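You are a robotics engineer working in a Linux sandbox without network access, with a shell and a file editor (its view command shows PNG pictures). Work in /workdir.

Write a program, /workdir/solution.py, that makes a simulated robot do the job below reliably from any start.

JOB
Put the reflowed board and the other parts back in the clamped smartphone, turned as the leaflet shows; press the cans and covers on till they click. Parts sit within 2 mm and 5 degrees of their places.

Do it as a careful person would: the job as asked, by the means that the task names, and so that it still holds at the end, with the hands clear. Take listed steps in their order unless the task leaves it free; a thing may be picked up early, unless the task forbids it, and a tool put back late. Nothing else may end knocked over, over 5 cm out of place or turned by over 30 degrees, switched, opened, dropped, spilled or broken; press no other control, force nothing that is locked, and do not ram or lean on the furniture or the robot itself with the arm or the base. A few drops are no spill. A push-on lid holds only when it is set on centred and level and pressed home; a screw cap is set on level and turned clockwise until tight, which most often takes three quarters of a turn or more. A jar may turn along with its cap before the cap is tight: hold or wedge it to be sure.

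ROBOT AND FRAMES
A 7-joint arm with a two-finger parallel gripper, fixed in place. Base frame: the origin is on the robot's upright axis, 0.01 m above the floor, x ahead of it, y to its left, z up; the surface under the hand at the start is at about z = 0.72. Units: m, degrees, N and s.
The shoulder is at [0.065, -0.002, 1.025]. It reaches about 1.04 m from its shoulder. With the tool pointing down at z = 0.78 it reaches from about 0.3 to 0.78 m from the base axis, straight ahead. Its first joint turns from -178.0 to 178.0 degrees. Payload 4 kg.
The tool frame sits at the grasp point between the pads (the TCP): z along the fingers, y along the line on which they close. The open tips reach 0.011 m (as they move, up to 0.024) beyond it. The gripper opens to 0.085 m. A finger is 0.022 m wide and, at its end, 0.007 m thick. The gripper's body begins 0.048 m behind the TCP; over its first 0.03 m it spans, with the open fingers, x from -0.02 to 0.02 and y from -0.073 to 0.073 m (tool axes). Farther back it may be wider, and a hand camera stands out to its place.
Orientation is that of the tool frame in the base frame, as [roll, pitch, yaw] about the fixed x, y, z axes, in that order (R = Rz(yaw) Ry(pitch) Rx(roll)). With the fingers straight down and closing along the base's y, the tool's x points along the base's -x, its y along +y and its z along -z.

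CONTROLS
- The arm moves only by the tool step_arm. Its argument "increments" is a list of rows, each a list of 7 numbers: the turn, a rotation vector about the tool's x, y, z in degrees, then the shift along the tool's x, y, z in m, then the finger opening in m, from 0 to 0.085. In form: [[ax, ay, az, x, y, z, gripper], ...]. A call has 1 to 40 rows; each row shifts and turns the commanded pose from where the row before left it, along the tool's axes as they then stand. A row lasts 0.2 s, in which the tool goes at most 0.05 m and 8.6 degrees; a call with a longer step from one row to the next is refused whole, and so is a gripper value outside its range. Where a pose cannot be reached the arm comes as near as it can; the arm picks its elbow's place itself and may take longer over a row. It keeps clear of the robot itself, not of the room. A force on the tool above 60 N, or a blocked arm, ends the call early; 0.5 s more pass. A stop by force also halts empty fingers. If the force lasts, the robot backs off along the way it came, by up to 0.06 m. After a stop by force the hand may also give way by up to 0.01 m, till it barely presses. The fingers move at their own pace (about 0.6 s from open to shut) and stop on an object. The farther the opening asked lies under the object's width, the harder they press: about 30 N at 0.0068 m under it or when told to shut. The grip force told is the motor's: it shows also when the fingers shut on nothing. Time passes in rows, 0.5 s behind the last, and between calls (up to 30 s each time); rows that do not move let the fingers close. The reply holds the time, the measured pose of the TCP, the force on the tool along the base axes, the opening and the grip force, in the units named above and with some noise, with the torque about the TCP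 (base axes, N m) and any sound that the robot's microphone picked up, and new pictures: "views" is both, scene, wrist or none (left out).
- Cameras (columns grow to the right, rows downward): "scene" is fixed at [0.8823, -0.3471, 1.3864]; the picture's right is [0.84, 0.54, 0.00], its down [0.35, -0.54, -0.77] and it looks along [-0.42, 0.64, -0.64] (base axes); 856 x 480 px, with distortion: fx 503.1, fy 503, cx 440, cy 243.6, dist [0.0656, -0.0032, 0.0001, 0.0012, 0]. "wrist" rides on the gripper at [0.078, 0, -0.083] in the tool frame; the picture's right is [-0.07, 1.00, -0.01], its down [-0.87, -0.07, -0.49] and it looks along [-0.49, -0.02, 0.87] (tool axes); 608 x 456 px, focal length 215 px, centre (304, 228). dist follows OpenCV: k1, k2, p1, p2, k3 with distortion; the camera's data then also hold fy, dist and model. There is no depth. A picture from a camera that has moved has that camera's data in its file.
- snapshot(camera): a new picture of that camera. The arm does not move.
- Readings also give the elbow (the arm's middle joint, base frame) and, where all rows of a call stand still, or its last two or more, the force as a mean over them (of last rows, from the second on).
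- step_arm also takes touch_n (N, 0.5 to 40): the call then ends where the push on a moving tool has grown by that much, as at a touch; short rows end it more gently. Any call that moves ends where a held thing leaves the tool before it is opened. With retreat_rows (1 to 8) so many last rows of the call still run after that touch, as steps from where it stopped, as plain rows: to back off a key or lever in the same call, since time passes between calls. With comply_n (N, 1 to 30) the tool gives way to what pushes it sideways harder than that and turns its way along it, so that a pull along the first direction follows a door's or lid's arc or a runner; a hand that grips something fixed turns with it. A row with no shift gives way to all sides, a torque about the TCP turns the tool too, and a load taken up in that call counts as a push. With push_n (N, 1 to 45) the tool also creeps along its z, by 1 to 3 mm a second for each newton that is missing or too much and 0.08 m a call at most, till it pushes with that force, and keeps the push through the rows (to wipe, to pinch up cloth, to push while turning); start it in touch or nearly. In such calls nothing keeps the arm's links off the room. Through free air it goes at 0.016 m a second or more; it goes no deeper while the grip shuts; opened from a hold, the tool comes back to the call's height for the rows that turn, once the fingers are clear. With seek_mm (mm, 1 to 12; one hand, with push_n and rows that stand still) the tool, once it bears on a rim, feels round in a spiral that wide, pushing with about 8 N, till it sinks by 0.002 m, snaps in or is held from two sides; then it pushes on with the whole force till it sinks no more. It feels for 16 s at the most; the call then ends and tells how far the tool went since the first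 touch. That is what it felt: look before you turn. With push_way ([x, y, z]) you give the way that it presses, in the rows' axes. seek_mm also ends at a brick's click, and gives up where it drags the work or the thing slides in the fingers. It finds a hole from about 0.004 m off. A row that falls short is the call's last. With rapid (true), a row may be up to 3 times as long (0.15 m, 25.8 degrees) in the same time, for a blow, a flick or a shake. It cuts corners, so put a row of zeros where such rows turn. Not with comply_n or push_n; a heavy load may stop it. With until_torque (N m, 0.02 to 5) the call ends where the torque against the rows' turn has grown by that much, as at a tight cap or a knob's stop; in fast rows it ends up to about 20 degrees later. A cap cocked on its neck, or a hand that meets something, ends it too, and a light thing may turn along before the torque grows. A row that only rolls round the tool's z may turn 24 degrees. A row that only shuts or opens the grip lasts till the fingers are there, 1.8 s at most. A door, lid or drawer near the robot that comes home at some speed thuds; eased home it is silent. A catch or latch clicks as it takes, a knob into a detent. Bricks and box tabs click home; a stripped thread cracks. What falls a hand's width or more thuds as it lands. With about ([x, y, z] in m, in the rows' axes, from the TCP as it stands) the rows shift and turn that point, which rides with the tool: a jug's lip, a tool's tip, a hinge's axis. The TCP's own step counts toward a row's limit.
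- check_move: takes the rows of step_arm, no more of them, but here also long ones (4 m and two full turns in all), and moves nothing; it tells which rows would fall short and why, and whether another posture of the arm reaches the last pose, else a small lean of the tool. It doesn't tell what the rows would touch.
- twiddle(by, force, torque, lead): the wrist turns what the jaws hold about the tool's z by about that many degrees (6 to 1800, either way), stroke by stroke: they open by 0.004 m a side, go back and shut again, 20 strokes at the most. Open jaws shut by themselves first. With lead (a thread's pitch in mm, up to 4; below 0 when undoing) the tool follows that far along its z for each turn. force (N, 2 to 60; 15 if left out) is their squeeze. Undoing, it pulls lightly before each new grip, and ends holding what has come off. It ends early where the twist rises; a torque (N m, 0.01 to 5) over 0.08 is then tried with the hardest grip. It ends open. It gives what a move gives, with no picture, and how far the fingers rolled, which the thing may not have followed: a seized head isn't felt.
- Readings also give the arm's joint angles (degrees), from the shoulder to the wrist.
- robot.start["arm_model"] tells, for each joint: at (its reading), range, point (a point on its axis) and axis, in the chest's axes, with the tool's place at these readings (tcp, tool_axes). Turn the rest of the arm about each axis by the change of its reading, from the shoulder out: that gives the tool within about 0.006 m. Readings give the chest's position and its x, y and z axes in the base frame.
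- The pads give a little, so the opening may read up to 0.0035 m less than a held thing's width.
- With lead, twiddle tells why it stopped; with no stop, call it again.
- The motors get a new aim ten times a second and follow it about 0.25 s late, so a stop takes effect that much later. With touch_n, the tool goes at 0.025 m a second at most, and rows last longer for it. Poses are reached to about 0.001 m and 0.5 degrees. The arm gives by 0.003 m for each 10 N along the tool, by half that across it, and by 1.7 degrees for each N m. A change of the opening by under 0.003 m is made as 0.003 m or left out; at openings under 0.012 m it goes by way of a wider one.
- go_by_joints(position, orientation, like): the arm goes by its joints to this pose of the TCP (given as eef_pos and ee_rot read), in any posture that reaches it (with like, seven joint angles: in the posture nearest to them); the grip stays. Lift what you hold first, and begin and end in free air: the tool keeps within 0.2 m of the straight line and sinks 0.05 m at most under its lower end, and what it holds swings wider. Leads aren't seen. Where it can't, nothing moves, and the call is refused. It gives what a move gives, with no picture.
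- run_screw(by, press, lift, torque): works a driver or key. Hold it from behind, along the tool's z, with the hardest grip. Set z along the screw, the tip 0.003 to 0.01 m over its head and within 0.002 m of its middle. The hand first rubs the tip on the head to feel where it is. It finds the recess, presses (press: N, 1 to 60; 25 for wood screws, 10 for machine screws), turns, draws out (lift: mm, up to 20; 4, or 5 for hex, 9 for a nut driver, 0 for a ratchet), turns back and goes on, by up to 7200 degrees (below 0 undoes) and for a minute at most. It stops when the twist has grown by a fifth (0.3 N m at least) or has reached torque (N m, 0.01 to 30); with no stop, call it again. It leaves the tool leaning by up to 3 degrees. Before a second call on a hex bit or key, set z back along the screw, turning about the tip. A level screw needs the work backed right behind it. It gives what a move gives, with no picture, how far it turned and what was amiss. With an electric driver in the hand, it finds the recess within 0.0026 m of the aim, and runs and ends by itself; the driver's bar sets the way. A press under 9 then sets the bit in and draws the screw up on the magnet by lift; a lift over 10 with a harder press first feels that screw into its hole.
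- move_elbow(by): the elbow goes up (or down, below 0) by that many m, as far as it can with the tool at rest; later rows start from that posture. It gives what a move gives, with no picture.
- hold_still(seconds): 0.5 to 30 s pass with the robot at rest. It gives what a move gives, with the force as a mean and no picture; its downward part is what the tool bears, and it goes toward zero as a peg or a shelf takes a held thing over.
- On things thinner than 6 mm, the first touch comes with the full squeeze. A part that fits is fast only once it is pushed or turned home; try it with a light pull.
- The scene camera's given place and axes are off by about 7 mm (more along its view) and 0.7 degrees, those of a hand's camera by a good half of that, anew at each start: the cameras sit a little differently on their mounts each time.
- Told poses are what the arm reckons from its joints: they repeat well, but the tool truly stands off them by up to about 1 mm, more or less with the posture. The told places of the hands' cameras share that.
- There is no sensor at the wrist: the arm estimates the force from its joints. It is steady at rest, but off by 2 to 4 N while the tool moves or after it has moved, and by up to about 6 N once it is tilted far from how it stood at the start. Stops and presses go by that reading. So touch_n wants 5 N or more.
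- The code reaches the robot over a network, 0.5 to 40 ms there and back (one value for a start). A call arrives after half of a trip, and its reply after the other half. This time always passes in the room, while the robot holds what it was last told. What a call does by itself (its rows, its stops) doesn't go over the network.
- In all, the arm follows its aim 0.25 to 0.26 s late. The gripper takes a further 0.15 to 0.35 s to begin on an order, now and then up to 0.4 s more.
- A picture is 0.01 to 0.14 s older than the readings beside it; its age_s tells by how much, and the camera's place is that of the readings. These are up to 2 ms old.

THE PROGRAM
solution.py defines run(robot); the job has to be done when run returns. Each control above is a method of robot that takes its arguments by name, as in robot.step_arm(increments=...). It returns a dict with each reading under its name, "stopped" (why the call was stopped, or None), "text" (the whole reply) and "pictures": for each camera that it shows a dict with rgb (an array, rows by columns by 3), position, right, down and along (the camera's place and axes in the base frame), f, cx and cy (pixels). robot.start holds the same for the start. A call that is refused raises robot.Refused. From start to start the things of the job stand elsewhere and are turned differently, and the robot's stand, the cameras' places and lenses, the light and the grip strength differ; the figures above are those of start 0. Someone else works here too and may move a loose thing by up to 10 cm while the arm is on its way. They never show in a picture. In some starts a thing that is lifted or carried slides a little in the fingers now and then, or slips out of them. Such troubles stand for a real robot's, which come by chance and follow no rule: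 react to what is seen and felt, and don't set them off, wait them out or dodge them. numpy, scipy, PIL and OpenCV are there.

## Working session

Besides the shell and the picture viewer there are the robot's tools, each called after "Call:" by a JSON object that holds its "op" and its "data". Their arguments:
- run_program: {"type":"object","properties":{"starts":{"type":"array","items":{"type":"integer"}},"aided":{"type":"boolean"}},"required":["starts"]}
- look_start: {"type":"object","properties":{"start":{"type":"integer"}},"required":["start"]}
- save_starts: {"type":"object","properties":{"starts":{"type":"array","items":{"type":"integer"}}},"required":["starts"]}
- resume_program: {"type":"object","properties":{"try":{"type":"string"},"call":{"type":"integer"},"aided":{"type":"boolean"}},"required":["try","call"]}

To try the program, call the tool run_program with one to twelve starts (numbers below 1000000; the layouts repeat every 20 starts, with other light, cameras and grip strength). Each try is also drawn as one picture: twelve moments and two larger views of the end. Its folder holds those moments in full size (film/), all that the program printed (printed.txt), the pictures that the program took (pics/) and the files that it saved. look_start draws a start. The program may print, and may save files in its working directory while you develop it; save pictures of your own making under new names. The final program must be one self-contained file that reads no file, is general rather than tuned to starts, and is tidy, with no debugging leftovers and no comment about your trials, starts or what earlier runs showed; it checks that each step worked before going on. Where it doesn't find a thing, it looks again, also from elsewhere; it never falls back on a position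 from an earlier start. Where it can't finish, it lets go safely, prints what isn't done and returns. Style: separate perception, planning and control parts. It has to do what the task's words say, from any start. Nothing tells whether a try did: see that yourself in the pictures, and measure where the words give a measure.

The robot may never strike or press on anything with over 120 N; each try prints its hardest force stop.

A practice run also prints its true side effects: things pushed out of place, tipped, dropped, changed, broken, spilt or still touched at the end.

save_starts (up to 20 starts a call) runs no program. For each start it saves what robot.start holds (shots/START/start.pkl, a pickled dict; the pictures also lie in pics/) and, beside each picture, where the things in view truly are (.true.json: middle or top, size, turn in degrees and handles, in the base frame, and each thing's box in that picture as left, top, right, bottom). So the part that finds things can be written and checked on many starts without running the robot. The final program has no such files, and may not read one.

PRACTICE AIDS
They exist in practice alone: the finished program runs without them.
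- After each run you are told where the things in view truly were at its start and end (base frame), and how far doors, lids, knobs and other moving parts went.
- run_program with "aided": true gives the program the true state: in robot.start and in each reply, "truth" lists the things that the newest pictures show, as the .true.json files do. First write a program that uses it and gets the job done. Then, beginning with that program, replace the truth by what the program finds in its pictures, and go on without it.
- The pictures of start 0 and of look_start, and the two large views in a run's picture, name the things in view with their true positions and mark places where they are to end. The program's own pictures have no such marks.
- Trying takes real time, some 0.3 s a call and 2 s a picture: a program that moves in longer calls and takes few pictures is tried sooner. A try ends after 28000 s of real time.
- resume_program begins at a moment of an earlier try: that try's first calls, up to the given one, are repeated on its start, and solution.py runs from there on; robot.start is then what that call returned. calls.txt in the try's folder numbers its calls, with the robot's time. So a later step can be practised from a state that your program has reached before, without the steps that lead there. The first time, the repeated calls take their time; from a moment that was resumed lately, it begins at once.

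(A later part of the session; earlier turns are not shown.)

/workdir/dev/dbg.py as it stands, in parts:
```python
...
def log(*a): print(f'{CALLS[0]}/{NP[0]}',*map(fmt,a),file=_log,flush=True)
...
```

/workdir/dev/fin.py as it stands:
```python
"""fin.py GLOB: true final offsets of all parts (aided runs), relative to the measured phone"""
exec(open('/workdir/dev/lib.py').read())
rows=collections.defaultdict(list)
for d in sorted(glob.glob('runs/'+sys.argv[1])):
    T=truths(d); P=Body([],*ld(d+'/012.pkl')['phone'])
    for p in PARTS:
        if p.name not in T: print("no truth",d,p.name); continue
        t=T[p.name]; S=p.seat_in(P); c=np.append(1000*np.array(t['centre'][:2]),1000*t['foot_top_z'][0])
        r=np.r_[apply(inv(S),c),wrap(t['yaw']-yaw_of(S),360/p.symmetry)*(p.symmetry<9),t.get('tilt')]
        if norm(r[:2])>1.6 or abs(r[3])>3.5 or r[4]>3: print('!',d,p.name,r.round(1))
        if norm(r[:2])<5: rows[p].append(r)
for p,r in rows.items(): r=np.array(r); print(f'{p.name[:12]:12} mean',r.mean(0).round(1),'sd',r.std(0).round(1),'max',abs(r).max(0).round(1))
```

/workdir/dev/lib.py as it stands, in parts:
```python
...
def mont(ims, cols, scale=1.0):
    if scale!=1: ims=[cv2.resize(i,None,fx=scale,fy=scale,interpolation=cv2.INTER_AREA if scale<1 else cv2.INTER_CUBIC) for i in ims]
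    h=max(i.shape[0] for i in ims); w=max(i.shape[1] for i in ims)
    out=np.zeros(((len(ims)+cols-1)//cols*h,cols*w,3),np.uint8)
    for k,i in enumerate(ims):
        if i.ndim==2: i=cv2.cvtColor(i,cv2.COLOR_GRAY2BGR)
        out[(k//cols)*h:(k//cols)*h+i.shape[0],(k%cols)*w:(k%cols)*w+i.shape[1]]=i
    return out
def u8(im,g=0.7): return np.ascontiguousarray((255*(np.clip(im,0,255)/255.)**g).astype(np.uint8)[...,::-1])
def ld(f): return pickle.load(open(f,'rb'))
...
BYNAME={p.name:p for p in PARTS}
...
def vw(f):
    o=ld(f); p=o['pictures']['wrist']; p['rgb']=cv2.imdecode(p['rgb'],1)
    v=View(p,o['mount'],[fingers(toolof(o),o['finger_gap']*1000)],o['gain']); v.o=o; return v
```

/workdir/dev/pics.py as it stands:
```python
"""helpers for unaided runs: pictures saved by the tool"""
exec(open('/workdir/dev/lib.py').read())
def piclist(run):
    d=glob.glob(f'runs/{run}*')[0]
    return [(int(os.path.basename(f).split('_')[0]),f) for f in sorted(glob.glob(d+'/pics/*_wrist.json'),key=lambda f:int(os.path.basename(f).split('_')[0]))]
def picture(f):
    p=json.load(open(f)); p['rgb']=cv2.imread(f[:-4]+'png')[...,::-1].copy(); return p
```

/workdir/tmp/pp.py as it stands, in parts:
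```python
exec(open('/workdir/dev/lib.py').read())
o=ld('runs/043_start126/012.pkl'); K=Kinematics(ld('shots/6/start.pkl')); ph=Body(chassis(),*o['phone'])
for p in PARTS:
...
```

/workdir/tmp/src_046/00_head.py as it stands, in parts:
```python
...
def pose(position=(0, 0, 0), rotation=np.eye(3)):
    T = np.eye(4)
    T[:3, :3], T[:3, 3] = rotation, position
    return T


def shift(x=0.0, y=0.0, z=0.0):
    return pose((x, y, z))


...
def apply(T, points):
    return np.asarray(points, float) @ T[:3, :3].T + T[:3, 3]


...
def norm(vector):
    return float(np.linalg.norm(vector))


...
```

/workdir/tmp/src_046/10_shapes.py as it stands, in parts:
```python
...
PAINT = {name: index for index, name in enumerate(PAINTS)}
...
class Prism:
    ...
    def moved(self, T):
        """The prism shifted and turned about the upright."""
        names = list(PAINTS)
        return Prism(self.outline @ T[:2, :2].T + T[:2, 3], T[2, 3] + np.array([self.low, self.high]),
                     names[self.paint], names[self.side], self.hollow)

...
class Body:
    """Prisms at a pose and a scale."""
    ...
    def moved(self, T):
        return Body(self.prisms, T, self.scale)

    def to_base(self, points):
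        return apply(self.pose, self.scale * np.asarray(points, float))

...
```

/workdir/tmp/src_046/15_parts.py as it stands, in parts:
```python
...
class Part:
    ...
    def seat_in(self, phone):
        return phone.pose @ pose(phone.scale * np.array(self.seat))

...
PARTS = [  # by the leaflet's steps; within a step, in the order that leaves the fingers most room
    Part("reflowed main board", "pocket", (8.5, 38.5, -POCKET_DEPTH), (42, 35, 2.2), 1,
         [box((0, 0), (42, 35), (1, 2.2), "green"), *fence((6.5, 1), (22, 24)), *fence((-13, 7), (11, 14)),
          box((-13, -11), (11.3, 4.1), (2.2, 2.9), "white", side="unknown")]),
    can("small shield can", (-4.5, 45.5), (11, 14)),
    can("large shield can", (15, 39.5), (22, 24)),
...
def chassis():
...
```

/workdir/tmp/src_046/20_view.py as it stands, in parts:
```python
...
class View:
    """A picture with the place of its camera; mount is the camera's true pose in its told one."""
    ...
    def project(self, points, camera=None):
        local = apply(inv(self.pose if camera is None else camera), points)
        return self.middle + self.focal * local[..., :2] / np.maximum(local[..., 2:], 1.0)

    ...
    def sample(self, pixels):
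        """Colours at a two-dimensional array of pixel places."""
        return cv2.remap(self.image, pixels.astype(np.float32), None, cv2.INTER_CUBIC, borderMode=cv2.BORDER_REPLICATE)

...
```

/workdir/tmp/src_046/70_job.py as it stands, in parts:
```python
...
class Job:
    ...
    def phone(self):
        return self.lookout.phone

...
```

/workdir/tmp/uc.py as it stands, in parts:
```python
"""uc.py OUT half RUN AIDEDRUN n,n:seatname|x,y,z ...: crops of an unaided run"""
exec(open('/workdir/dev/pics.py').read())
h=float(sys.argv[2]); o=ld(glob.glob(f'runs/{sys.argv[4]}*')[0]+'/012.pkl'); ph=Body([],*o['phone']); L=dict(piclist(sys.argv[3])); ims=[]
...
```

Call:
{"op": "run_program", "data": {"starts": [132,133,134,135,136,137,138,139,140,141,142,143], "aided": true}}

```text
start 132: the program ran to its end; ended at 1119 s after 899 calls; force stops 0; side effects: none; picture: runs/046_start132/film.png
truly, at the start (base frame, m): reflowed main board middle [0.512, 0.525, 0.755], turned -63.0 degrees; main camera middle [0.492, 0.464, 0.756], turned -34.0 degrees; wide camera middle [0.449, 0.496, 0.756], turned -29.0 degrees; earpiece middle [0.328, 0.512, 0.755], turned -28.0 degrees; audio jack middle [0.418, 0.445, 0.755], turned -128.0 degrees; loudspeaker middle [0.457, 0.414, 0.755], turned -60.0 degrees; port board middle [0.408, 0.362, 0.755], turned -40.0 degrees; phone battery middle [0.671, 0.253, 0.756], turned 137.0 degrees; card tray middle [0.542, 0.112, 0.754], turned 136.0 degrees; large shield can middle [0.465, 0.564, 0.753], turned 148.0 degrees; small shield can middle [0.412, 0.603, 0.753], turned 42.0 degrees; board cover middle [0.609, 0.173, 0.752], turned -49.0 degrees; lower cover middle [0.331, 0.421, 0.752], turned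 144.0 degrees; back cover middle [0.636, 0.02, 0.749], turned 82.0 degrees; blue parts board middle [0.405, 0.482, 0.746], turned -36.0 degrees
truly, at the end (base frame, m): back cover middle [0.549, 0.331, 0.773], turned -50.0 degrees; blue parts board middle [0.662, 0.151, 0.746], turned -40.0 degrees; blue parts board middle [0.405, 0.481, 0.746], turned -36.0 degrees; leaflet middle [0.757, 0.508, 0.877], turned -53.0 degrees

start 133: the program ran to its end; ended at 1483 s after 1185 calls; force stops 0; side effects: none; picture: runs/046_start133/film.png
truly, at the start (base frame, m): reflowed main board middle [0.726, -0.028, 0.751], turned 110.0 degrees; main camera middle [0.665, -0.053, 0.752], turned 108.0 degrees; wide camera middle [0.655, -0.004, 0.752], turned -68.0 degrees; macro camera middle [0.59, 0.034, 0.752], turned -108.0 degrees; selfie camera middle [0.63, 0.095, 0.751], turned -78.0 degrees; earpiece middle [0.576, 0.081, 0.751], turned -68.0 degrees; coin motor middle [0.643, 0.045, 0.751], turned 90.0 degrees; audio jack middle [0.603, -0.015, 0.751], turned -6.0 degrees; loudspeaker middle [0.615, -0.063, 0.751], turned -110.0 degrees; port board middle [0.546, -0.077, 0.751], turned 99.0 degrees; phone battery middle [0.645, -0.354, 0.752], turned 121.0 degrees; card tray middle [0.474, -0.388, 0.75], turned 86.0 degrees; large shield can middle [0.708, 0.036, 0.749], turned 109.0 degrees; small shield can middle [0.693, 0.097, 0.749], turned -160.0 degrees; board cover middle [0.555, -0.381, 0.749], turned -85.0 degrees; lower cover middle [0.526, 0.011, 0.749], turned 108.0 degrees
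truly, at the end (base frame, m): card tray middle [0.672, -0.246, 0.762], turned -95.0 degrees; back cover middle [0.638, -0.221, 0.768], turned -95.0 degrees; blue parts board middle [0.582, -0.427, 0.743], turned -77.0 degrees; blue parts board middle [0.616, 0.01, 0.743], turned -77.0 degrees; leaflet middle [0.886, -0.319, 0.865], turned -87.0 degrees

start 134: the program ran to its end; ended at 1023 s after 858 calls; force stops 0; side effects: none; picture: runs/046_start134/film.png
truly, at the start (base frame, m): reflowed main board middle [0.668, 0.004, 0.752], turned -146.0 degrees; main camera middle [0.571, 0.04, 0.753], turned -127.0 degrees; wide camera middle [0.64, 0.056, 0.753], turned 50.0 degrees; audio jack middle [0.592, 0.078, 0.752], turned 153.0 degrees; loudspeaker middle [0.616, 0.015, 0.752], turned 76.0 degrees; port board middle [0.521, 0.076, 0.752], turned -136.0 degrees; phone battery middle [0.691, -0.361, 0.752], turned 86.0 degrees; card tray middle [0.522, -0.354, 0.751], turned -74.0 degrees; large shield can middle [0.698, 0.053, 0.75], turned -107.0 degrees; small shield can middle [0.725, 0.104, 0.75], turned -26.0 degrees; board cover middle [0.602, -0.362, 0.749], turned 99.0 degrees; lower cover middle [0.556, 0.143, 0.749], turned -120.0 degrees; back cover middle [0.477, -0.424, 0.745], turned -114.0 degrees; blue parts board middle [0.62, 0.093, 0.744], turned -117.0 degrees; leaflet middle [0.905, -0.074, 0.863], turned -99.0 degrees
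truly, at the end (base frame, m): back cover middle [0.618, -0.144, 0.767], turned -97.0 degrees; blue parts board middle [0.616, 0.092, 0.744], turned -118.0 degrees; blue parts board middle [0.615, -0.413, 0.744], turned -93.0 degrees; leaflet middle [0.905, -0.074, 0.863], turned -99.0 degrees

start 135: the program ran to its end; ended at 1319 s after 1118 calls; force stops 0; side effects: none; picture: runs/046_start135/film.png
truly, at the start (base frame, m): reflowed main board middle [0.608, 0.334, 0.741], turned 45.0 degrees; main camera middle [0.49, 0.353, 0.743], turned 66.0 degrees; wide camera middle [0.579, 0.431, 0.742], turned 67.0 degrees; macro camera middle [0.563, 0.386, 0.742], turned -150.0 degrees; earpiece middle [0.546, 0.501, 0.741], turned -103.0 degrees; coin motor middle [0.528, 0.453, 0.741], turned 77.0 degrees; audio jack middle [0.509, 0.405, 0.742], turned -25.0 degrees; loudspeaker middle [0.542, 0.335, 0.742], turned -123.0 degrees; port board middle [0.427, 0.387, 0.742], turned -77.0 degrees; phone battery middle [0.684, 0.03, 0.742], turned 109.0 degrees; card tray middle [0.493, 0.015, 0.74], turned 97.0 degrees; large shield can middle [0.629, 0.387, 0.739], turned 74.0 degrees; small shield can middle [0.651, 0.446, 0.739], turned 157.0 degrees; board cover middle [0.586, 0.016, 0.739], turned 81.0 degrees; lower cover middle [0.463, 0.47, 0.739], turned -115.0 degrees; back cover middle [0.646, -0.152, 0.734], turned -75.0 degrees
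truly, at the end (base frame, m): back cover middle [0.595, 0.186, 0.758], turned -92.0 degrees; blue parts board middle [0.538, 0.422, 0.733], turned -111.0 degrees; blue parts board middle [0.603, -0.036, 0.733], turned -86.0 degrees; leaflet middle [0.879, 0.161, 0.859], turned -90.0 degrees

start 136: the program ran to its end; ended at 1492 s after 1195 calls; force stops 0; side effects: none; picture: runs/046_start136/film.png
truly, at the start (base frame, m): reflowed main board middle [0.47, 0.443, 0.749], turned -63.0 degrees; main camera middle [0.426, 0.4, 0.75], turned 151.0 degrees; loudspeaker middle [0.381, 0.371, 0.749], turned -64.0 degrees; port board middle [0.329, 0.342, 0.749], turned 151.0 degrees; phone battery middle [0.729, 0.281, 0.749], turned 148.0 degrees; card tray middle [0.61, 0.145, 0.748], turned 147.0 degrees; large shield can middle [0.435, 0.498, 0.747], turned 131.0 degrees; small shield can middle [0.4, 0.549, 0.747], turned -153.0 degrees; board cover middle [0.665, 0.203, 0.746], turned -33.0 degrees; lower cover middle [0.277, 0.412, 0.746], turned -49.0 degrees; back cover middle [0.827, 0.092, 0.741], turned -14.0 degrees
truly, at the end (base frame, m): back cover middle [0.552, 0.32, 0.765], turned -43.0 degrees; blue parts board middle [0.359, 0.442, 0.74], turned -56.0 degrees; blue parts board middle [0.719, 0.187, 0.74], turned -39.0 degrees; leaflet middle [0.747, 0.503, 0.871], turned -43.0 degrees

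start 137: the program ran to its end; ended at 1021 s after 872 calls; force stops 0; side effects: none; picture: runs/046_start137/film.png
truly, at the start (base frame, m): reflowed main board middle [0.443, 0.562, 0.749], turned -18.0 degrees; main camera middle [0.426, 0.494, 0.75], turned -35.0 degrees; wide camera middle [0.332, 0.54, 0.75], turned -2.0 degrees; macro camera middle [0.382, 0.521, 0.75], turned 157.0 degrees; earpiece middle [0.265, 0.505, 0.749], turned -14.0 degrees; audio jack middle [0.36, 0.466, 0.749], turned 64.0 degrees; loudspeaker middle [0.404, 0.446, 0.749], turned -23.0 degrees; port board middle [0.371, 0.387, 0.749], turned -12.0 degrees; phone battery middle [0.694, 0.327, 0.749], turned 159.0 degrees; card tray middle [0.575, 0.182, 0.748], turned -51.0 degrees; large shield can middle [0.381, 0.585, 0.747], turned 161.0 degrees; small shield can middle [0.322, 0.609, 0.747], turned -116.0 degrees; board cover middle [0.631, 0.247, 0.746], turned -37.0 degrees; lower cover middle [0.286, 0.422, 0.746], turned 169.0 degrees; back cover middle [0.604, 0.097, 0.742], turned -125.0 degrees; blue parts board middle [0.344, 0.495, 0.74], turned -22.0 degrees
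truly, at the end (base frame, m): back cover middle [0.518, 0.371, 0.766], turned -42.0 degrees; blue parts board middle [0.341, 0.495, 0.74], turned -23.0 degrees; blue parts board middle [0.684, 0.223, 0.74], turned -39.0 degrees; leaflet middle [0.7, 0.582, 0.859], turned -45.0 degrees

start 138: the program ran to its end; ended at 1058 s after 874 calls; force stops 0; side effects: none; picture: runs/046_start138/film.png
truly, at the start (base frame, m): reflowed main board middle [0.485, 0.5, 0.748], turned 148.0 degrees; main camera middle [0.414, 0.486, 0.75], turned -13.0 degrees; wide camera middle [0.448, 0.448, 0.749], turned 127.0 degrees; macro camera middle [0.375, 0.521, 0.749], turned -52.0 degrees; selfie camera middle [0.336, 0.481, 0.749], turned 131.0 degrees; earpiece middle [0.303, 0.517, 0.748], turned -16.0 degrees; coin motor middle [0.339, 0.557, 0.748], turned 131.0 degrees; audio jack middle [0.372, 0.447, 0.749], turned 53.0 degrees; loudspeaker middle [0.413, 0.406, 0.749], turned 146.0 degrees; port board middle [0.36, 0.368, 0.748], turned 143.0 degrees; phone battery middle [0.69, 0.333, 0.749], turned -51.0 degrees; card tray middle [0.561, 0.197, 0.747], turned -64.0 degrees; large shield can middle [0.437, 0.546, 0.746], turned 140.0 degrees; small shield can middle [0.392, 0.591, 0.746], turned -138.0 degrees; board cover middle [0.62, 0.258, 0.746], turned -43.0 degrees; lower cover middle [0.294, 0.429, 0.746], turned 148.0 degrees
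truly, at the end (base frame, m): card tray middle [0.561, 0.382, 0.759], turned -38.0 degrees; back cover middle [0.521, 0.366, 0.765], turned -38.0 degrees; blue parts board middle [0.368, 0.477, 0.74], turned -45.0 degrees; blue parts board middle [0.678, 0.231, 0.74], turned -44.0 degrees; leaflet middle [0.644, 0.635, 0.859], turned -39.0 degrees

start 139: the program ran to its end; ended at 1080 s after 900 calls; force stops 0; side effects: none; picture: runs/046_start139/film.png
truly, at the start (base frame, m): reflowed main board middle [0.382, 0.548, 0.754], turned -43.0 degrees; main camera middle [0.313, 0.518, 0.756], turned 0.0 degrees; wide camera middle [0.357, 0.489, 0.756], turned -51.0 degrees; macro camera middle [0.271, 0.553, 0.755], turned 136.0 degrees; earpiece middle [0.195, 0.536, 0.755], turned 118.0 degrees; audio jack middle [0.278, 0.474, 0.755], turned 50.0 degrees; loudspeaker middle [0.324, 0.438, 0.755], turned -43.0 degrees; port board middle [0.272, 0.387, 0.755], turned 138.0 degrees; phone battery middle [0.651, 0.355, 0.755], turned 141.0 degrees; card tray middle [0.496, 0.247, 0.754], turned 103.0 degrees; large shield can middle [0.329, 0.588, 0.752], turned 150.0 degrees; small shield can middle [0.275, 0.627, 0.752], turned -122.0 degrees; board cover middle [0.572, 0.288, 0.752], turned 129.0 degrees; lower cover middle [0.196, 0.447, 0.752], turned -25.0 degrees; back cover middle [0.671, 0.212, 0.751], turned 119.0 degrees; blue parts board middle [0.623, 0.258, 0.746], turned -52.0 degrees
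truly, at the end (base frame, m): back cover middle [0.47, 0.394, 0.772], turned -40.0 degrees; blue parts board middle [0.623, 0.258, 0.746], turned -52.0 degrees; blue parts board middle [0.269, 0.506, 0.746], turned -36.0 degrees; leaflet middle [0.658, 0.616, 0.862], turned -41.0 degrees

start 140: the program ran to its end; ended at 1068 s after 875 calls; force stops 0; side effects: none; picture: runs/046_start140/film.png
truly, at the start (base frame, m): reflowed main board middle [0.435, 0.513, 0.736], turned -33.0 degrees; main camera middle [0.365, 0.483, 0.738], turned 130.0 degrees; wide camera middle [0.407, 0.455, 0.737], turned -39.0 degrees; macro camera middle [0.288, 0.477, 0.737], turned -34.0 degrees; selfie camera middle [0.322, 0.521, 0.736], turned -42.0 degrees; coin motor middle [0.281, 0.554, 0.736], turned 124.0 degrees; audio jack middle [0.33, 0.443, 0.737], turned -140.0 degrees; loudspeaker middle [0.377, 0.407, 0.737], turned 145.0 degrees; port board middle [0.325, 0.357, 0.736], turned -27.0 degrees; phone battery middle [0.697, 0.306, 0.737], turned 150.0 degrees; card tray middle [0.565, 0.169, 0.735], turned 111.0 degrees; large shield can middle [0.383, 0.555, 0.734], turned 147.0 degrees; small shield can middle [0.331, 0.596, 0.734], turned -126.0 degrees; board cover middle [0.624, 0.228, 0.734], turned 122.0 degrees; lower cover middle [0.248, 0.416, 0.734], turned -25.0 degrees; back cover middle [0.764, 0.104, 0.728], turned 131.0 degrees
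truly, at the end (base frame, m): card tray middle [0.58, 0.376, 0.747], turned -39.0 degrees; back cover middle [0.538, 0.36, 0.754], turned -39.0 degrees; blue parts board middle [0.683, 0.202, 0.727], turned -44.0 degrees; blue parts board middle [0.321, 0.475, 0.727], turned -38.0 degrees; leaflet middle [0.715, 0.555, 0.86], turned -42.0 degrees

start 141: the program ran to its end; ended at 1051 s after 866 calls; force stops 0; side effects: none; picture: runs/046_start141/film.png
truly, at the start (base frame, m): reflowed main board middle [0.648, 0.274, 0.753], turned 61.0 degrees; main camera middle [0.587, 0.263, 0.754], turned -89.0 degrees; wide camera middle [0.59, 0.315, 0.754], turned -99.0 degrees; loudspeaker middle [0.535, 0.267, 0.753], turned -78.0 degrees; port board middle [0.475, 0.277, 0.753], turned -76.0 degrees; phone battery middle [0.675, -0.024, 0.753], turned -98.0 degrees; card tray middle [0.504, -0.032, 0.752], turned -82.0 degrees; large shield can middle [0.648, 0.334, 0.751], turned 93.0 degrees; small shield can middle [0.65, 0.394, 0.751], turned 176.0 degrees; board cover middle [0.575, -0.029, 0.75], turned 89.0 degrees; lower cover middle [0.473, 0.354, 0.75], turned 88.0 degrees; back cover middle [0.509, -0.294, 0.742], turned 70.0 degrees; blue parts board middle [0.555, 0.337, 0.745], turned -92.0 degrees
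truly, at the end (base frame, m): back cover middle [0.606, 0.093, 0.769], turned -92.0 degrees; blue parts board middle [0.605, -0.083, 0.745], turned -83.0 degrees; blue parts board middle [0.555, 0.337, 0.745], turned -92.0 degrees; leaflet middle [0.88, 0.055, 0.88], turned -91.0 degrees

start 142: the program ran to its end; ended at 1082 s after 920 calls; force stops 0; side effects: none; picture: runs/046_start142/film.png
truly, at the start (base frame, m): reflowed main board middle [0.468, 0.378, 0.752], turned -25.0 degrees; main camera middle [0.437, 0.313, 0.753], turned 131.0 degrees; wide camera middle [0.401, 0.349, 0.753], turned -32.0 degrees; audio jack middle [0.365, 0.305, 0.752], turned 47.0 degrees; loudspeaker middle [0.41, 0.269, 0.752], turned -60.0 degrees; port board middle [0.355, 0.222, 0.752], turned 137.0 degrees; phone battery middle [0.741, 0.09, 0.752], turned 118.0 degrees; card tray middle [0.58, -0.003, 0.751], turned -73.0 degrees; large shield can middle [0.421, 0.413, 0.75], turned -33.0 degrees; small shield can middle [0.371, 0.454, 0.75], turned 54.0 degrees; board cover middle [0.656, 0.043, 0.749], turned 117.0 degrees; lower cover middle [0.287, 0.283, 0.749], turned 142.0 degrees; back cover middle [0.617, -0.122, 0.745], turned 10.0 degrees; blue parts board middle [0.358, 0.337, 0.743], turned -39.0 degrees
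truly, at the end (base frame, m): back cover middle [0.565, 0.196, 0.769], turned -51.0 degrees; blue parts board middle [0.7, 0.003, 0.743], turned -58.0 degrees; blue parts board middle [0.359, 0.337, 0.743], turned -39.0 degrees; leaflet middle [0.696, 0.472, 0.861], turned -52.0 degrees

start 143: the program ran to its end; ended at 1285 s after 1031 calls; force stops 0; side effects: none; picture: runs/046_start143/film.png
truly, at the start (base frame, m): reflowed main board middle [0.436, 0.51, 0.745], turned 101.0 degrees; main camera middle [0.407, 0.452, 0.746], turned 118.0 degrees; wide camera middle [0.294, 0.484, 0.746], turned 166.0 degrees; macro camera middle [0.33, 0.526, 0.746], turned -51.0 degrees; selfie camera middle [0.292, 0.563, 0.745], turned 137.0 degrees; earpiece middle [0.251, 0.519, 0.745], turned -46.0 degrees; coin motor middle [0.368, 0.49, 0.745], turned 136.0 degrees; audio jack middle [0.33, 0.447, 0.745], turned -139.0 degrees; loudspeaker middle [0.37, 0.413, 0.745], turned 154.0 degrees; port board middle [0.311, 0.367, 0.745], turned 149.0 degrees; phone battery middle [0.665, 0.319, 0.745], turned -12.0 degrees; card tray middle [0.567, 0.156, 0.744], turned 158.0 degrees; large shield can middle [0.393, 0.554, 0.743], turned 141.0 degrees; small shield can middle [0.346, 0.599, 0.743], turned 36.0 degrees; board cover middle [0.614, 0.226, 0.742], turned 172.0 degrees; lower cover middle [0.246, 0.432, 0.742], turned -44.0 degrees
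truly, at the end (base frame, m): card tray middle [0.553, 0.378, 0.756], turned -39.0 degrees; back cover middle [0.512, 0.363, 0.762], turned -39.0 degrees; blue parts board middle [0.324, 0.482, 0.736], turned -44.0 degrees; blue parts board middle [0.673, 0.215, 0.736], turned -30.0 degrees; leaflet middle [0.654, 0.614, 0.859], turned -41.0 degrees
```

```bash
cd /workdir && export OMP_NUM_THREADS=1; rm -rf tmp/src_046; cp -r src tmp/src_046; python dev/fin.py '046*' | cut -c1-140; grep " TROUBLE\| drag \| pinch \| shove \|left the tool" runs/046*/log.txt | sed 's/runs.046_start//; s/.log.txt//' | cut -c1-110 | head -50; grep -h " pushed " runs/046*/log.txt | awk '{printf "%s ", $3}'
```

```text
! runs/046_start133 card tray [-28.2 -55.   22.9  -0.4   0. ]
! runs/046_start135 earpiece [-1.7  0.8  0.6  0.7  0. ]
no truth runs/046_start138 back cover
reflowed mai mean [-0.2 -0.  -0.   0.1  0. ] sd [0.5 0.7 0.5 0.3 0. ] max [1.2 1.2 1.2 0.7 0. ]
small shield mean [-0.1 -0.1 -0.1  0.2  0. ] sd [0.6 0.4 0.5 0.4 0. ] max [1.  1.  1.3 0.9 0. ]
large shield mean [-0.1  0.  -0.1  0.1  0. ] sd [0.7 0.5 0.4 0.4 0. ] max [0.9 0.8 1.3 0.8 0. ]
wide camera  mean [-0.1  0.2 -0.   0.1  0. ] sd [0.4 0.4 0.5 0.6 0. ] max [0.8 0.7 1.2 1.6 0. ]
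macro camera mean [-0.3  0.1 -0.  -0.4  0. ] sd [0.6 0.6 0.5 1.1 0. ] max [1.3 1.1 1.2 3.1 0. ]
main camera  mean [-0.2  0.2 -0.   0.2  0. ] sd [0.7 0.5 0.5 0.3 0. ] max [1.4 1.1 1.2 0.7 0. ]
selfie camer mean [-0.3  0.1 -0.  -0.4  0. ] sd [0.4 0.5 0.5 0.8 0. ] max [1.2 0.9 1.2 2.7 0. ]
earpiece     mean [-0.4 -0.  -0.   0.4  0. ] sd [0.5 0.6 0.5 0.8 0. ] max [1.7 0.9 1.2 2.3 0. ]
port board   mean [ 0.   0.3 -0.1  0.4  0. ] sd [0.4 0.5 0.5 0.3 0. ] max [0.8 1.1 1.2 0.9 0. ]
audio jack   mean [-0.1  0.  -0.1 -0.   0. ] sd [0.4 0.4 0.5 0.9 0. ] max [1.  0.8 1.2 2.3 0. ]
coin motor   mean [-0.3  0.1 -0.1  0.   0. ] sd [0.4 0.6 0.5 0.  0. ] max [1.2 1.1 1.2 0.  0. ]
loudspeaker  mean [ 0.   0.1 -0.1 -0.3  0. ] sd [0.4 0.5 0.5 0.6 0. ] max [0.6 0.9 1.2 1.4 0. ]
phone batter mean [-0.1  0.1 -0.1 -0.   0. ] sd [0.4 0.6 0.5 0.3 0. ] max [0.9 1.1 1.2 0.7 0. ]
lower cover  mean [0.  0.3 0.2 0.4 0. ] sd [0.4 0.4 0.5 0.7 0. ] max [0.9 0.9 0.9 1.7 0. ]
board cover  mean [-0.2  0.2  0.3 -0.   0. ] sd [0.6 0.4 0.5 0.3 0. ] max [1.2 1.1 1.  0.7 0. ]
card tray    mean [ 0.4  0.2 -1.   0.1  0. ] sd [0.5 0.4 0.5 0.3 0. ] max [1.4 1.1 2.2 0.7 0. ]
back cover   mean [-0.2  0.3 -0.  -0.   0.1] sd [0.4 0.5 0.3 0.3 0.3] max [1.  0.9 0.6 0.5 1. ]
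132:840/121   ! stopped: the held thing left the tool; the commanded pose is now the measured one
132:841/121 TROUBLE it slipped out of the fingers
133:286/50 TROUBLE it is not to be seen on its seat
133:306/60 pinch 25. 50.651 to 68. 31.538 tilt 90. 47. depth 6.985
133:319/60 TROUBLE the fingers did not get hold of it
133:345/70 pinch 0 145.949 to 10. 89.98 tilt 90. 80. depth 6.959
133:391/80 pinch 0 -84.952 to 68. -29.596 tilt 90. 22. depth 8.669
133:445/90 pinch 68. -28.866 to 10. -43.44 tilt 180. 102. depth 4.871
133:498/100 pinch 0 135.944 to 68. 77.107 tilt 90. 22. depth 8.669
135:619/95   ! stopped: the held thing left the tool; the commanded pose is now the measured one
135:620/95 TROUBLE it slipped out of the fingers
135:770/116 drag 0 [-1.12 -0.7 0 0 0 -0.27]
135:866/124 TROUBLE it does not go into its slot
135:978/132 TROUBLE something is in the way of the fingers
136:219/41 TROUBLE the fingers did not get hold of it
136:243/51 pinch 0 77.825 to 5. 46.674 tilt 90. 85. depth 10.438
136:291/61 pinch 0 -132.2 to 68. -43.506 tilt 90. 22. depth 10.449
136:308/61   ! stopped: the held thing left the tool; the commanded pose is now the measured one
136:312/61 TROUBLE it slipped out of the fingers
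136:337/67 TROUBLE something is in the way of the fingers
136:355/71 TROUBLE something is in the way of the fingers
136:379/81 pinch 40. 49.199 to 40. 32.602 tilt 0 0 depth 4.666
136:678/118 drag 0 [-1.56 0.64 0 0 0 6.94]
136:710/120 drag 0 [-1.12 0.24 0 0 0 3.42]
136:1133/175 shove 0.695 24.986 [-21.89 -12.07 -0.01]
139:394/65   ! stopped in row 3: the held thing left the tool; the commanded pose is now the measured one
139:395/65 TROUBLE it slipped out of the fingers
142:460/74 drag 0 [0.16 2.4 0 0 0 -0.09]
142:534/82 drag 0 [-0.02 0.67 0 0 0 3.31]
143:82/22 TROUBLE it has turned over
143:102/32 pinch 51.091 14.575 to 55. -7.718 tilt 3.917 0 depth 1.953
143:114/32   ! stopped in row 1: the held thing left the tool; the commanded pose is now the measured one
143:491/82   ! stopped: the held thing left the tool; the commanded pose is now the measured one
143:492/82 TROUBLE it slipped out of the fingers
143:746/118   ! stopped in row 3: the held thing left the tool; the commanded pose is now the measured one
143:747/118 TROUBLE it slipped out of the fingers
-0.145 -0.248 -0.405 -0.0419 -0.574 0.211 -0.409 -0.27 -0.622 -0.303 -0.264 -0.111 
```

```bash
cd /workdir && sh() { awk -F/ -v a=$2 -v b=$3 '$1+0>=a && $1+0<=b' runs/046_start$1/log.txt | grep -v "  phone\| mat \|earlier" | cut -c1-150; echo; }; sh 143 51 150; sh 133 250 292; sh 136 200 224; sh 135 810 925; sh 135 960 1000
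```

```text
53/19 measure 0.92 853 [0.5 -0.2 0.5 0.4 0.1 0] level -15.353
63/19 gripped [-0.38 0.52 -0.2 -0 0 0.05] -0.31 17.1
67/20 held 0.817 410 [-0.01 0.01 -0.27] [0.22 -0.33 0.14]
74/20 release [-0.16 0.06 0.38] 16.8
75/20 opened 3.4 0.1 [-0.6 -0.4 1.6]
82/22 inspect 0.633 812 0.587 [0.15 0.32 0.79 -2.01 0.56 2.25] true [0.8 -4.9 0.3 2.5 4]
82/22 TROUBLE it has turned over
82/22 ===== reflowed main board 21.612
86/24 search [0.6 0.97 973 0.74 0.46 0.9] [-0.3 0.1 0.9 -0.4 3.9 4]
102/32 pinch 51.091 14.575 to 55. -7.718 tilt 3.917 0 depth 1.953
114/32   ! stopped in row 1: the held thing left the tool; the commanded pose is now the measured one
117/32 gripped [-1.69 1.16 -0.7 0.19 -0.19 -0.15] -0.31 18.4
134/32 touched 2.008 [-0.2 -3.3 4.7]
135/32 release [-0.01 0.35 2.01] 17.4
136/32 opened 6.4 0 [0.4 -2.6 1.4]
143/32 ===== reflowed main board 25.026
147/34 search [0.62 0.94 904 0.73 0.69 0.88] [-0.2 0.3 0.4 0.4 1.3 0]
147/34 grasp [0 16.18 17.91] 90 lean 0 depth 6.116 cost 7.989

251/44 ===== macro camera 26.27
253/45 recognise macro camera [0.48 0.88 88 0.83 0.83 0.6] [-0.6 0.3 -0 -0.7 0.2 0]
253/45 grasp [0 -7 23.23] 90 lean 0 depth 5.385 cost 4.74
257/47 measure 0.966 174 [-0.7 0.4 0.6 -1.4 0 0] level -15.397
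267/47 gripped [-0.17 -0.1 -0.68 -0.2 0 -0.17] -0.269 25.4
271/48 held 0.627 51 [-0.04 -0.16 0.53] [-0.04 0.16 0.01]
278/48 release [-0.24 -0.06 -0.47] 25.3
279/48 opened 3.1 0 [-0.7 -1.2 0.1]
286/50 inspect 0.397 141 0.352 [0.78 0.79 -0.64 -0.74 -5.41 -0.56] true [0.3 -0.4 -0.3 35.6 97]
286/50 TROUBLE it is not to be seen on its seat
286/50 ===== macro camera 27.054
290/52 search [0.78 0.62 123 0.59 0.71 0.45] [-1.3 -1.5 7.6 8 88.3 97]

202/38 inspect 0.985 195 0.988 [0.13 -0.01 -0.61 -0.55 0.67 0.44] true [0.1 0.7 0.2 0.3 0]
202/38 ===== wide camera 23.459
204/39 recognise wide camera [0.5 0.85 111 0.8 0.8 0.59] [-0.2 -0.9 -1.7 -0.4 0.4 0]
204/39 grasp [0 -0 23.19] 0 lean 0 depth 5.677 cost 4.017
208/41 measure 0.883 214 [-0.1 -0.4 -0.1 -1.5 0.2 0] level -15.613
219/41 gripped [0.37 -0.81 -0.93 0.2 0.1 -0.11] -1.649 0.3
219/41 TROUBLE the fingers did not get hold of it
220/41 opened 2.7 0 [0 2 3.3]
223/41 ===== wide camera 23.89

810/123 gripped [-0.42 -0.38 -0.18 0.2 0.2 0] 0.508 18.3
814/124 held 0.866 127 [0.83 0.93 -0.51] [-0.07 -0.72 4.64]
821/124 feed 0 0.4 [25.79 0.24 0.59 -0.06 -1.1 -0.3] [5.81 -0.22 -0.5]
829/124 feed 0 -0.7 [22.54 -0.19 -0.94 -0.15 -1.21 -0.3] [6.13 -0.91 -0.4]
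835/124 feed 0 1.5 [25.5 -0.07 1.59 -0.06 -1.1 -0.3] [3.76 -1.99 -0.7]
843/124 feed 1 0.4 [22.4 1.14 0.46 -0.05 -1.2 -0.3] [5.12 -0.64 -0.8]
851/124 feed -1 0.4 [22.46 -0.83 0.56 -0.05 -1.2 -0.4] [5.99 0.48 -1]
857/124 feed 0 2.6 [25.5 -0.07 2.99 -0.06 -1.1 -0.3] [4.86 1.25 -0.8]
865/124 feed 0 -1.8 [22.32 0.47 -2.04 -0.05 -1.2 -0.4] [5.44 -1.14 0.9]
866/124 TROUBLE it does not go into its slot
873/124 release [-0.26 -0.08 1.37] 18.8
874/124 opened 3. 0.1 [-0.5 0.3 -0.2]
877/124 ===== card tray 46.507
881/126 search [0.73 0.85 262 0.85 0.83 0.85] [-0.3 -1.2 0.7 -0.8 1.8 0]
881/126 grasp [20.79 0 18.82] 180 lean 0 depth 7.337 cost 14.595
885/128 measure 0.946 296 [-0.5 -1.3 0.9 -0.7 0.1 0] level -15.049
895/128 gripped [0.41 -0.2 0.03 -0.1 0.1 0.03] 0.508 17.1
899/129 held 0.925 120 [-0.08 -0.34 -1.58] [0.12 0.15 -0.09]
906/129 feed 0 0.4 [25.13 0.3 0.54 -0.21 -0.31 -0.17] [1.72 -0.75 -0.7]
912/129 feed 0 -0.7 [25.13 0.2 -1.06 -0.21 -0.31 -0.17] [2.13 -0.84 0.5]
925/129 feed 0 1.5 [5.16 0.17 1.13 -0.2 -0.11 -0.07] [-0.96 1.97 0]

961/129 stop 0 [45.89 37.58 14.42 1.23 178.73 -0.3] [16.98 -2.4 3.49]
962/129 pushed -0.0419
964/129 ===== back cover 48.205
966/130 recognise back cover [0.69 0.98 335 0.99 0.92 0.85] [-0.7 0.1 3.1 -0.8 5.3 5]
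966/130 grasp [0 26 17.24] 90 lean 0 depth 6.183 cost 2.797
970/132 measure 0.94 600 [-0.6 -0.1 3.4 -0.7 5.5 5] level -25.268
978/132 touched 4.728 [-2.1 1 -0.2]
978/132 TROUBLE something is in the way of the fingers
979/132 opened 3.3 0.1 [-2.2 1.1 -0.2]
982/132 ===== back cover 48.471
986/134 search [0.71 0.98 650 0.99 0.93 1.05] [-0.8 -0.2 3.1 -0.8 5.9 5]
986/134 grasp [-0 52 17.24] 90 lean 0 depth 6.183 cost 3.194
990/136 measure 0.945 564 [-0.9 0.2 3 -0.7 5.3 5] level -25.618
```

```bash
cd /workdir && cat > tmp/ev.py <<'EOF'
"""first anomaly of each part in normal aided runs"""
import glob,re,sys,collections
runs=[r for a in sys.argv[1:] for r in sorted(glob.glob(f'runs/{a}*'))]
C=collections.defaultdict(list)
for run in runs:
    seen=set()
    for b in re.split(r'(?m)^(?=\S+ =====)',open(run+'/log.txt').read())[1:]:
        L=b.strip().split('\n'); name=' '.join(L[0].split()[2:-1])
        if name in seen: continue
        seen.add(name); ev=None
        for l in L:
            w=l.split()
            if w[1]=='search': ev='search'
            if w[1]=='drag': ev='drag'
            if w[1]=='TROUBLE': ev=' '.join(w[2:8])
            if ev: C[ev].append(f"{run[5:8]}/{run[14:]}:{name.replace(' camera','').replace('reflowed ','').replace(' shield','')}"); break
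print(len(runs),'runs')
for k,v in C.items(): print(len(v),k,'|',', '.join(v))
EOF
python tmp/ev.py 034 035 041 043 046
```

```text
42 runs
22 drag | 034/72:earpiece, 034/72:lower cover, 034/74:port board, 034/77:selfie, 035/84:port board, 035/87:selfie, 035/96:main board, 035/96:wide, 035/96:selfie, 035/96:back cover, 041/102:port board, 041/104:earpiece, 041/104:coin motor, 041/105:earpiece, 041/106:port board, 041/106:coin motor, 041/115:selfie, 041/116:selfie, 046/135:board cover, 046/136:port board, 046/142:port board, 046/142:audio jack
9 it slipped out of the fingers | 034/72:phone battery, 035/96:audio jack, 041/108:loudspeaker, 041/109:main board, 046/132:back cover, 046/135:phone battery, 046/139:earpiece, 046/143:earpiece, 046/143:phone battery
3 it is not to be seen | 034/77:port board, 035/96:port board, 046/133:macro
5 search | 035/81:selfie, 035/84:audio jack, 041/102:selfie, 041/104:audio jack, 041/116:wide
4 the fingers did not get hold | 035/84:earpiece, 035/95:back cover, 035/97:earpiece, 046/136:wide
1 the arm was stopped (stopped in | 035/87:back cover
1 it is not flush in its | 035/96:card tray
2 it does not go into its | 041/103:card tray, 046/135:card tray
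2 something is in the way of | 041/115:back cover, 046/135:back cover
1 it has turned over | 046/143:main board
```

```bash
cd /workdir && export OMP_NUM_THREADS=1; cat dev/state.py | cut -c1-220; grep -h -B1 -A3 "TROUBLE" runs/0[34]*/log.txt | grep -A2 "===== selfie" | cut -c1-110 | head -20; for f in runs/0{34,35,41,46}*/log.txt; do awk '/=====/{p=($3=="selfie")} p&&/ inspect /{printf "%.2f/%d/%.2f ",$3,$4,$5}' $f; done
```

```text
"""state(run, name) -> Lookout as it was when that part was begun; at(L, n, part) replays the search that ended with picture n"""
exec(open('/workdir/dev/lib.py').read())
TR={}
def off_truth(part,body):
    t=TR.get(part.name); return norm(body.foot[:2]-1000*np.array(t['centre'][:2])) if t else 999
def state(run,name):
    d=glob.glob(f'runs/{run}*')[0]; views=[vw(f) for f in sorted(glob.glob(f'{d}/[0-9]*.pkl'))[8:16]]; PT,S=views[0].o['phone']
    L=Lookout(None); L.d=d; L.phone=Body(chassis(),PT,S); L.Q=list(views); L.look_near=lambda *a:L.Q.pop(0); L.first_views=[vw(f'{d}/{i:03d}.pkl') for i in range(1,9)]
    for v in L.first_views: v.pose=v.told@views[0].o['mount']
    L.survey(); L.K=Kinematics(ld(f"shots/{int(d.split('start')[1])%20}/start.pkl")); part=[p for p in PARTS if name in p.name][0]
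    for p in PARTS[:PARTS.index(part)]: L.places[p]=Body(p.prisms,p.seat_in(L.phone),S); L.note_fitted(p)
    return L,part
def at(L,n,part,patterns=None):
    L.Q[:]=V=[vw(f'{L.d}/{i:03d}.pkl') for i in (n-1,n)]; L.V=V; TR.clear(); TR.update({t['name']:t for v in V for t in v.o.get('truth') or []})
    return L.search(part,apply(toolof(V[1].o),(70,0,0)),True)
def loc(L,p): return (apply(inv(L.phone.pose),p)/L.phone.scale).round(1)
463/69 ===== selfie camera 41.07
467/71 search [0.55 0.83 82 0.62 0.61 0.53] [0.7 -0.6 3.7 27.7 174.9 180]
--
--
505/77 ===== selfie camera 48.532
--
558/81 gripped [-0.25 -0.48 0.72 0.2 0.3 -0.03] 0.0784 25.9
--
570/81 ===== selfie camera 54.41
--
709/95 FAULT 0 0 [-311.17 -104.28 39.41]
--
664/137 ===== selfie camera 138.365
665/137   ! hardest press of base, trunk or arm so far: 40 N
666/137   ! hardest press of base, trunk or arm so far: 40 N
--
986/201 ===== selfie camera 145.109
990/203 search [0.15 0.8 59 0.66 0.65 0.34] [-114.3 -43.8 7.3 -26.3 90.7 0]
--
--
0.42/24/0.73 0.50/24/0.84 0.42/33/0.83 0.33/24/0.78 0.50/32/0.85 0.54/24/0.79 0.47/30/0.78 0.46/24/0.71 0.61/33/0.71 0.54/35/0.83 0.47/34/0.80 0.61/31/0.72 0.37/27/0.82 0.44/39/0.78 0.38/32/0.72 0.56/41/0.69 0.62/24/0.72 0.46/28/0.78 0.44/27/0.77 0.42/24/0.84 0.46/26/0.61 0.42/24/0.80 0.25/24/0.96 0.50/24/0.68 0.46/35/0.79 0.54/24/0.69 0.54/24/0.88 0.21/24/0.86 0.50/24/0.81 0.45/42/0.78 0.38/24/0.79 0.33/33/0.64 0.67/24/0.77 0.54/24/0.72 0.58/24/0.83 0.50/24/0.74 0.54/24/0.77 0.50/24/0.71 0.50/24/0.82 0.52/25/0.81 0.46/24/0.77 0.38/24/0.76 0.58/24/0.78 0.69/42/0.86 0.42/24/0.82 
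```

```bash
cd /workdir && export OMP_NUM_THREADS=1; cat > tmp/se.py <<'EOF'
exec(open('/workdir/dev/lib.py').read())
import re
part=BYNAME['selfie camera']; cases=[]
for d in [r for a in ('034','035','041','043','046') for r in sorted(glob.glob(f'runs/{a}*'))]:
    p=False
    for l in open(d+'/log.txt'):
        w=l.split()
        if w[1]=='=====': p=w[2]=='selfie'
        if p and w[1]=='inspect':
            g=re.findall(r'\[(.*?)\]',l); cases.append((d,int(w[0].split('/')[1]),np.array(g[0].split(),float),np.array(g[1].split(),float)))
pickle.dump(cases,open('tmp/selfies.pkl','wb')); ims=[]
for d,n,est,true in cases:
    if norm(est[:2])>1.2 or true[4]>0: print(d,n,est,true)
    for m in (n-1,n):
        v=vw(f'{d}/{m:03d}.pkl'); P=apply(part.seat_in(Body([],*v.o['phone'])),(0,0,4)); c=v.project(P); s=84; k=s/(2*8*215/norm(P-v.eye))
        ims.append(cv2.warpAffine(u8(v.image,.7),np.array([[k,0,s/2-k*c[0]],[0,k,s/2-k*c[1]]]),(s,s),flags=cv2.INTER_CUBIC))
cv2.imwrite('tmp/k122.png',mont(ims,14))
EOF
python tmp/se.py
```

```text
runs/034_start77 62 [ 0.43  1.19 -0.04 -0.01  0.   -3.7 ] [-0.3  0.1 -0.6 -0.1  0. ]
runs/035_start87 62 [-0.18  1.22 -0.03 -0.   -0.   -2.13] [-0.7  0.3  0.3 -0.3  0. ]
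runs/035_start96 66 [-0.73  0.97 -0.01 -0.   -0.    0.77] [-0.   0.7 -0.   0.2  0. ]
runs/041_start115 62 [-0.58  1.21 -0.03 -0.01 -0.    0.06] [ 0.1 -0.1  0.1  0.4  0. ]
runs/041_start116 74 [-0.96  0.84 -0.03 -0.   -0.   -1.11] [-1.4 -0.1  0.3  0.3  0. ]
```

View /workdir/tmp/k122.png

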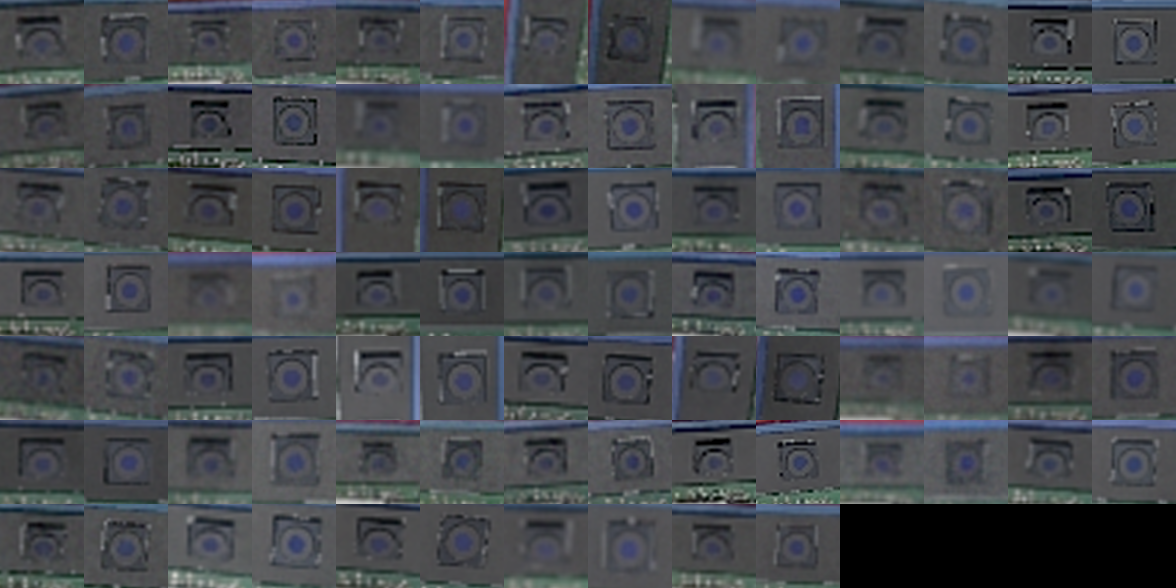

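```bash
cd /workdir && export OMP_NUM_THREADS=1; cat > tmp/ln.py <<'EOF'
exec(open('/workdir/dev/pics.py').read())
part=BYNAME['selfie camera']
def by_lens(views, body, phone, reach, rises):
    side, ring = np.arange(-reach - 3, reach + 3.1, 0.25), cv2.circle(np.zeros((25, 25), np.uint8), (12, 12), 12, 1)
    lens, found = body.to_base(Z * body.prisms[-1].high), []
    known = [phone.to_base(np.append(p.outline.mean(0), 0)) for p in phone.prisms if p.paint in (PAINT["lens"], PAINT["navy"])]
    for rise in rises:
        moves = np.dstack(np.meshgrid(side, side, rise))
        score = np.where(np.linalg.norm(moves[..., :2], axis=2) < reach, np.inf, 0)
        for place in known:
            score[np.linalg.norm((lens + moves - place)[..., :2], axis=2) < 6] = 0
        mean=0
        for view in views:
            colours = cv2.GaussianBlur(view.sample(view.project(lens + moves)), (0, 0), 2.5)
            blue = colours @ (-0.5, -0.5, 1)
            s=(blue - cv2.dilate(np.maximum(abs(blue),colours[...,:2].mean(2)-90), ring))
            score = np.minimum(score, s)
        found.append((score.max(), *moves.reshape(-1, 3)[score.argmax()]))
    return np.array(max(found))
def phone_of(o,upto):
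    ph=Body(chassis(),*o['phone'])
    return replace(ph,prisms=ph.prisms+[q.moved(pose(p.seat)) for p in PARTS[:PARTS.index(upto)] for q in p.prisms])
T=[];F=[];G=[]
for d,n,est,true in ld('tmp/selfies.pkl'):
    V=[vw(f'{d}/{m:03d}.pkl') for m in (n-1,n)]; ph=phone_of(V[0].o,part); b=Body(part.prisms,part.seat_in(ph),ph.scale)
    T.append(by_lens(V,b,ph,4,[0])); G.append(by_lens(V,b,ph,4,np.arange(-2,3,.5)))
    ph2=phone_of(V[0].o,BYNAME['earpiece']); t=time.time(); f=by_lens(V,b.moved(ph.pose@shift(0,20,-1.9)),ph2,60,(0,2,4)); f[1:]=f[1:]@ph.pose[:3,:3]+(0,20,0); F.append(f)
T,F,G=map(np.array,(T,F,G)); print('true',np.sort(T[:,0]).round(1),'\nxy',np.sort(np.hypot(T[:,1],T[:,2])).round(1)[-12:],'\nz',G[:,3]); print('false',F[np.argsort(-F[:,0])[:6]].round(1),time.time()-t)
o=ld('runs/043_start126/012.pkl'); L=dict(piclist('042_start126')); ph=phone_of(o,part); b=Body(part.prisms,part.seat_in(ph),ph.scale)
for ns in ((394,396),(440,442),(456,458),(477,479),(481,483)):
    f=by_lens([View(picture(L[n]),o['mount'],[],o['gain']) for n in ns],b,ph,60,(0,2,4)); print(ns,f[0].round(1),(f[1:]@ph.pose[:3,:3]).round(1))
EOF
python tmp/ln.py
```

```text
true [ 6.1  7.   8.2  8.2  8.2  8.3  8.7  9.2  9.3  9.7  9.8  9.9 10.4 10.5 10.5 10.5 10.7 10.8 10.8 11.1 11.2 11.2 11.3 11.6 11.6 11.8 11.8 12.  12.  12.3 12.3 12.5 12.9 13.2 13.4 13.6 13.8 13.9 13.9
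 14.2 14.2 14.7 15.  15.7 16.4 16.8 18.3] 
xy [0.6 0.6 0.6 0.6 0.6 0.6 0.6 0.7 0.7 0.8 0.8 0.8] 
z [-1.  -1.   1.5 -1.5  1.5 -1.5  0.  -2.  -1.  -1.5 -1.   0.  -1.   0.  -1.5 -1.5 -1.  -1.5 -0.5  2.   0.   0.5  0.5 -0.5 -1.5 -1.  -1.  -1.  -1.5 -1.  -1.5 -2.  -1.5 -1.5 -1.5 -0.5  0.  -1.  -1.
 -1.5 -0.5 -1.5  1.  -1.5 -0.5 -1.   1.5]
false [[  0.7  31.7  16.1   4. ]
 [  0.6 -13.1  32.4   0. ]
 [  0.5  17.6  67.    2. ]
 [  0.5  30.5  60.4  -0. ]
 [  0.5  18.   54.9  -0. ]
 [  0.3 -11.7  60.5   2. ]] 0.31879234313964844
(394, 396) 0.0 [ 64.7 -12.5  -0.1]
(440, 442) 11.0 [ 0.2 -0.2 -0. ]
(456, 458) 11.8 [-9.1 -4.4  2. ]
(477, 479) 14.0 [-9.  -4.2  2. ]
(481, 483) 10.6 [-9.1 -4.4  2. ]
```

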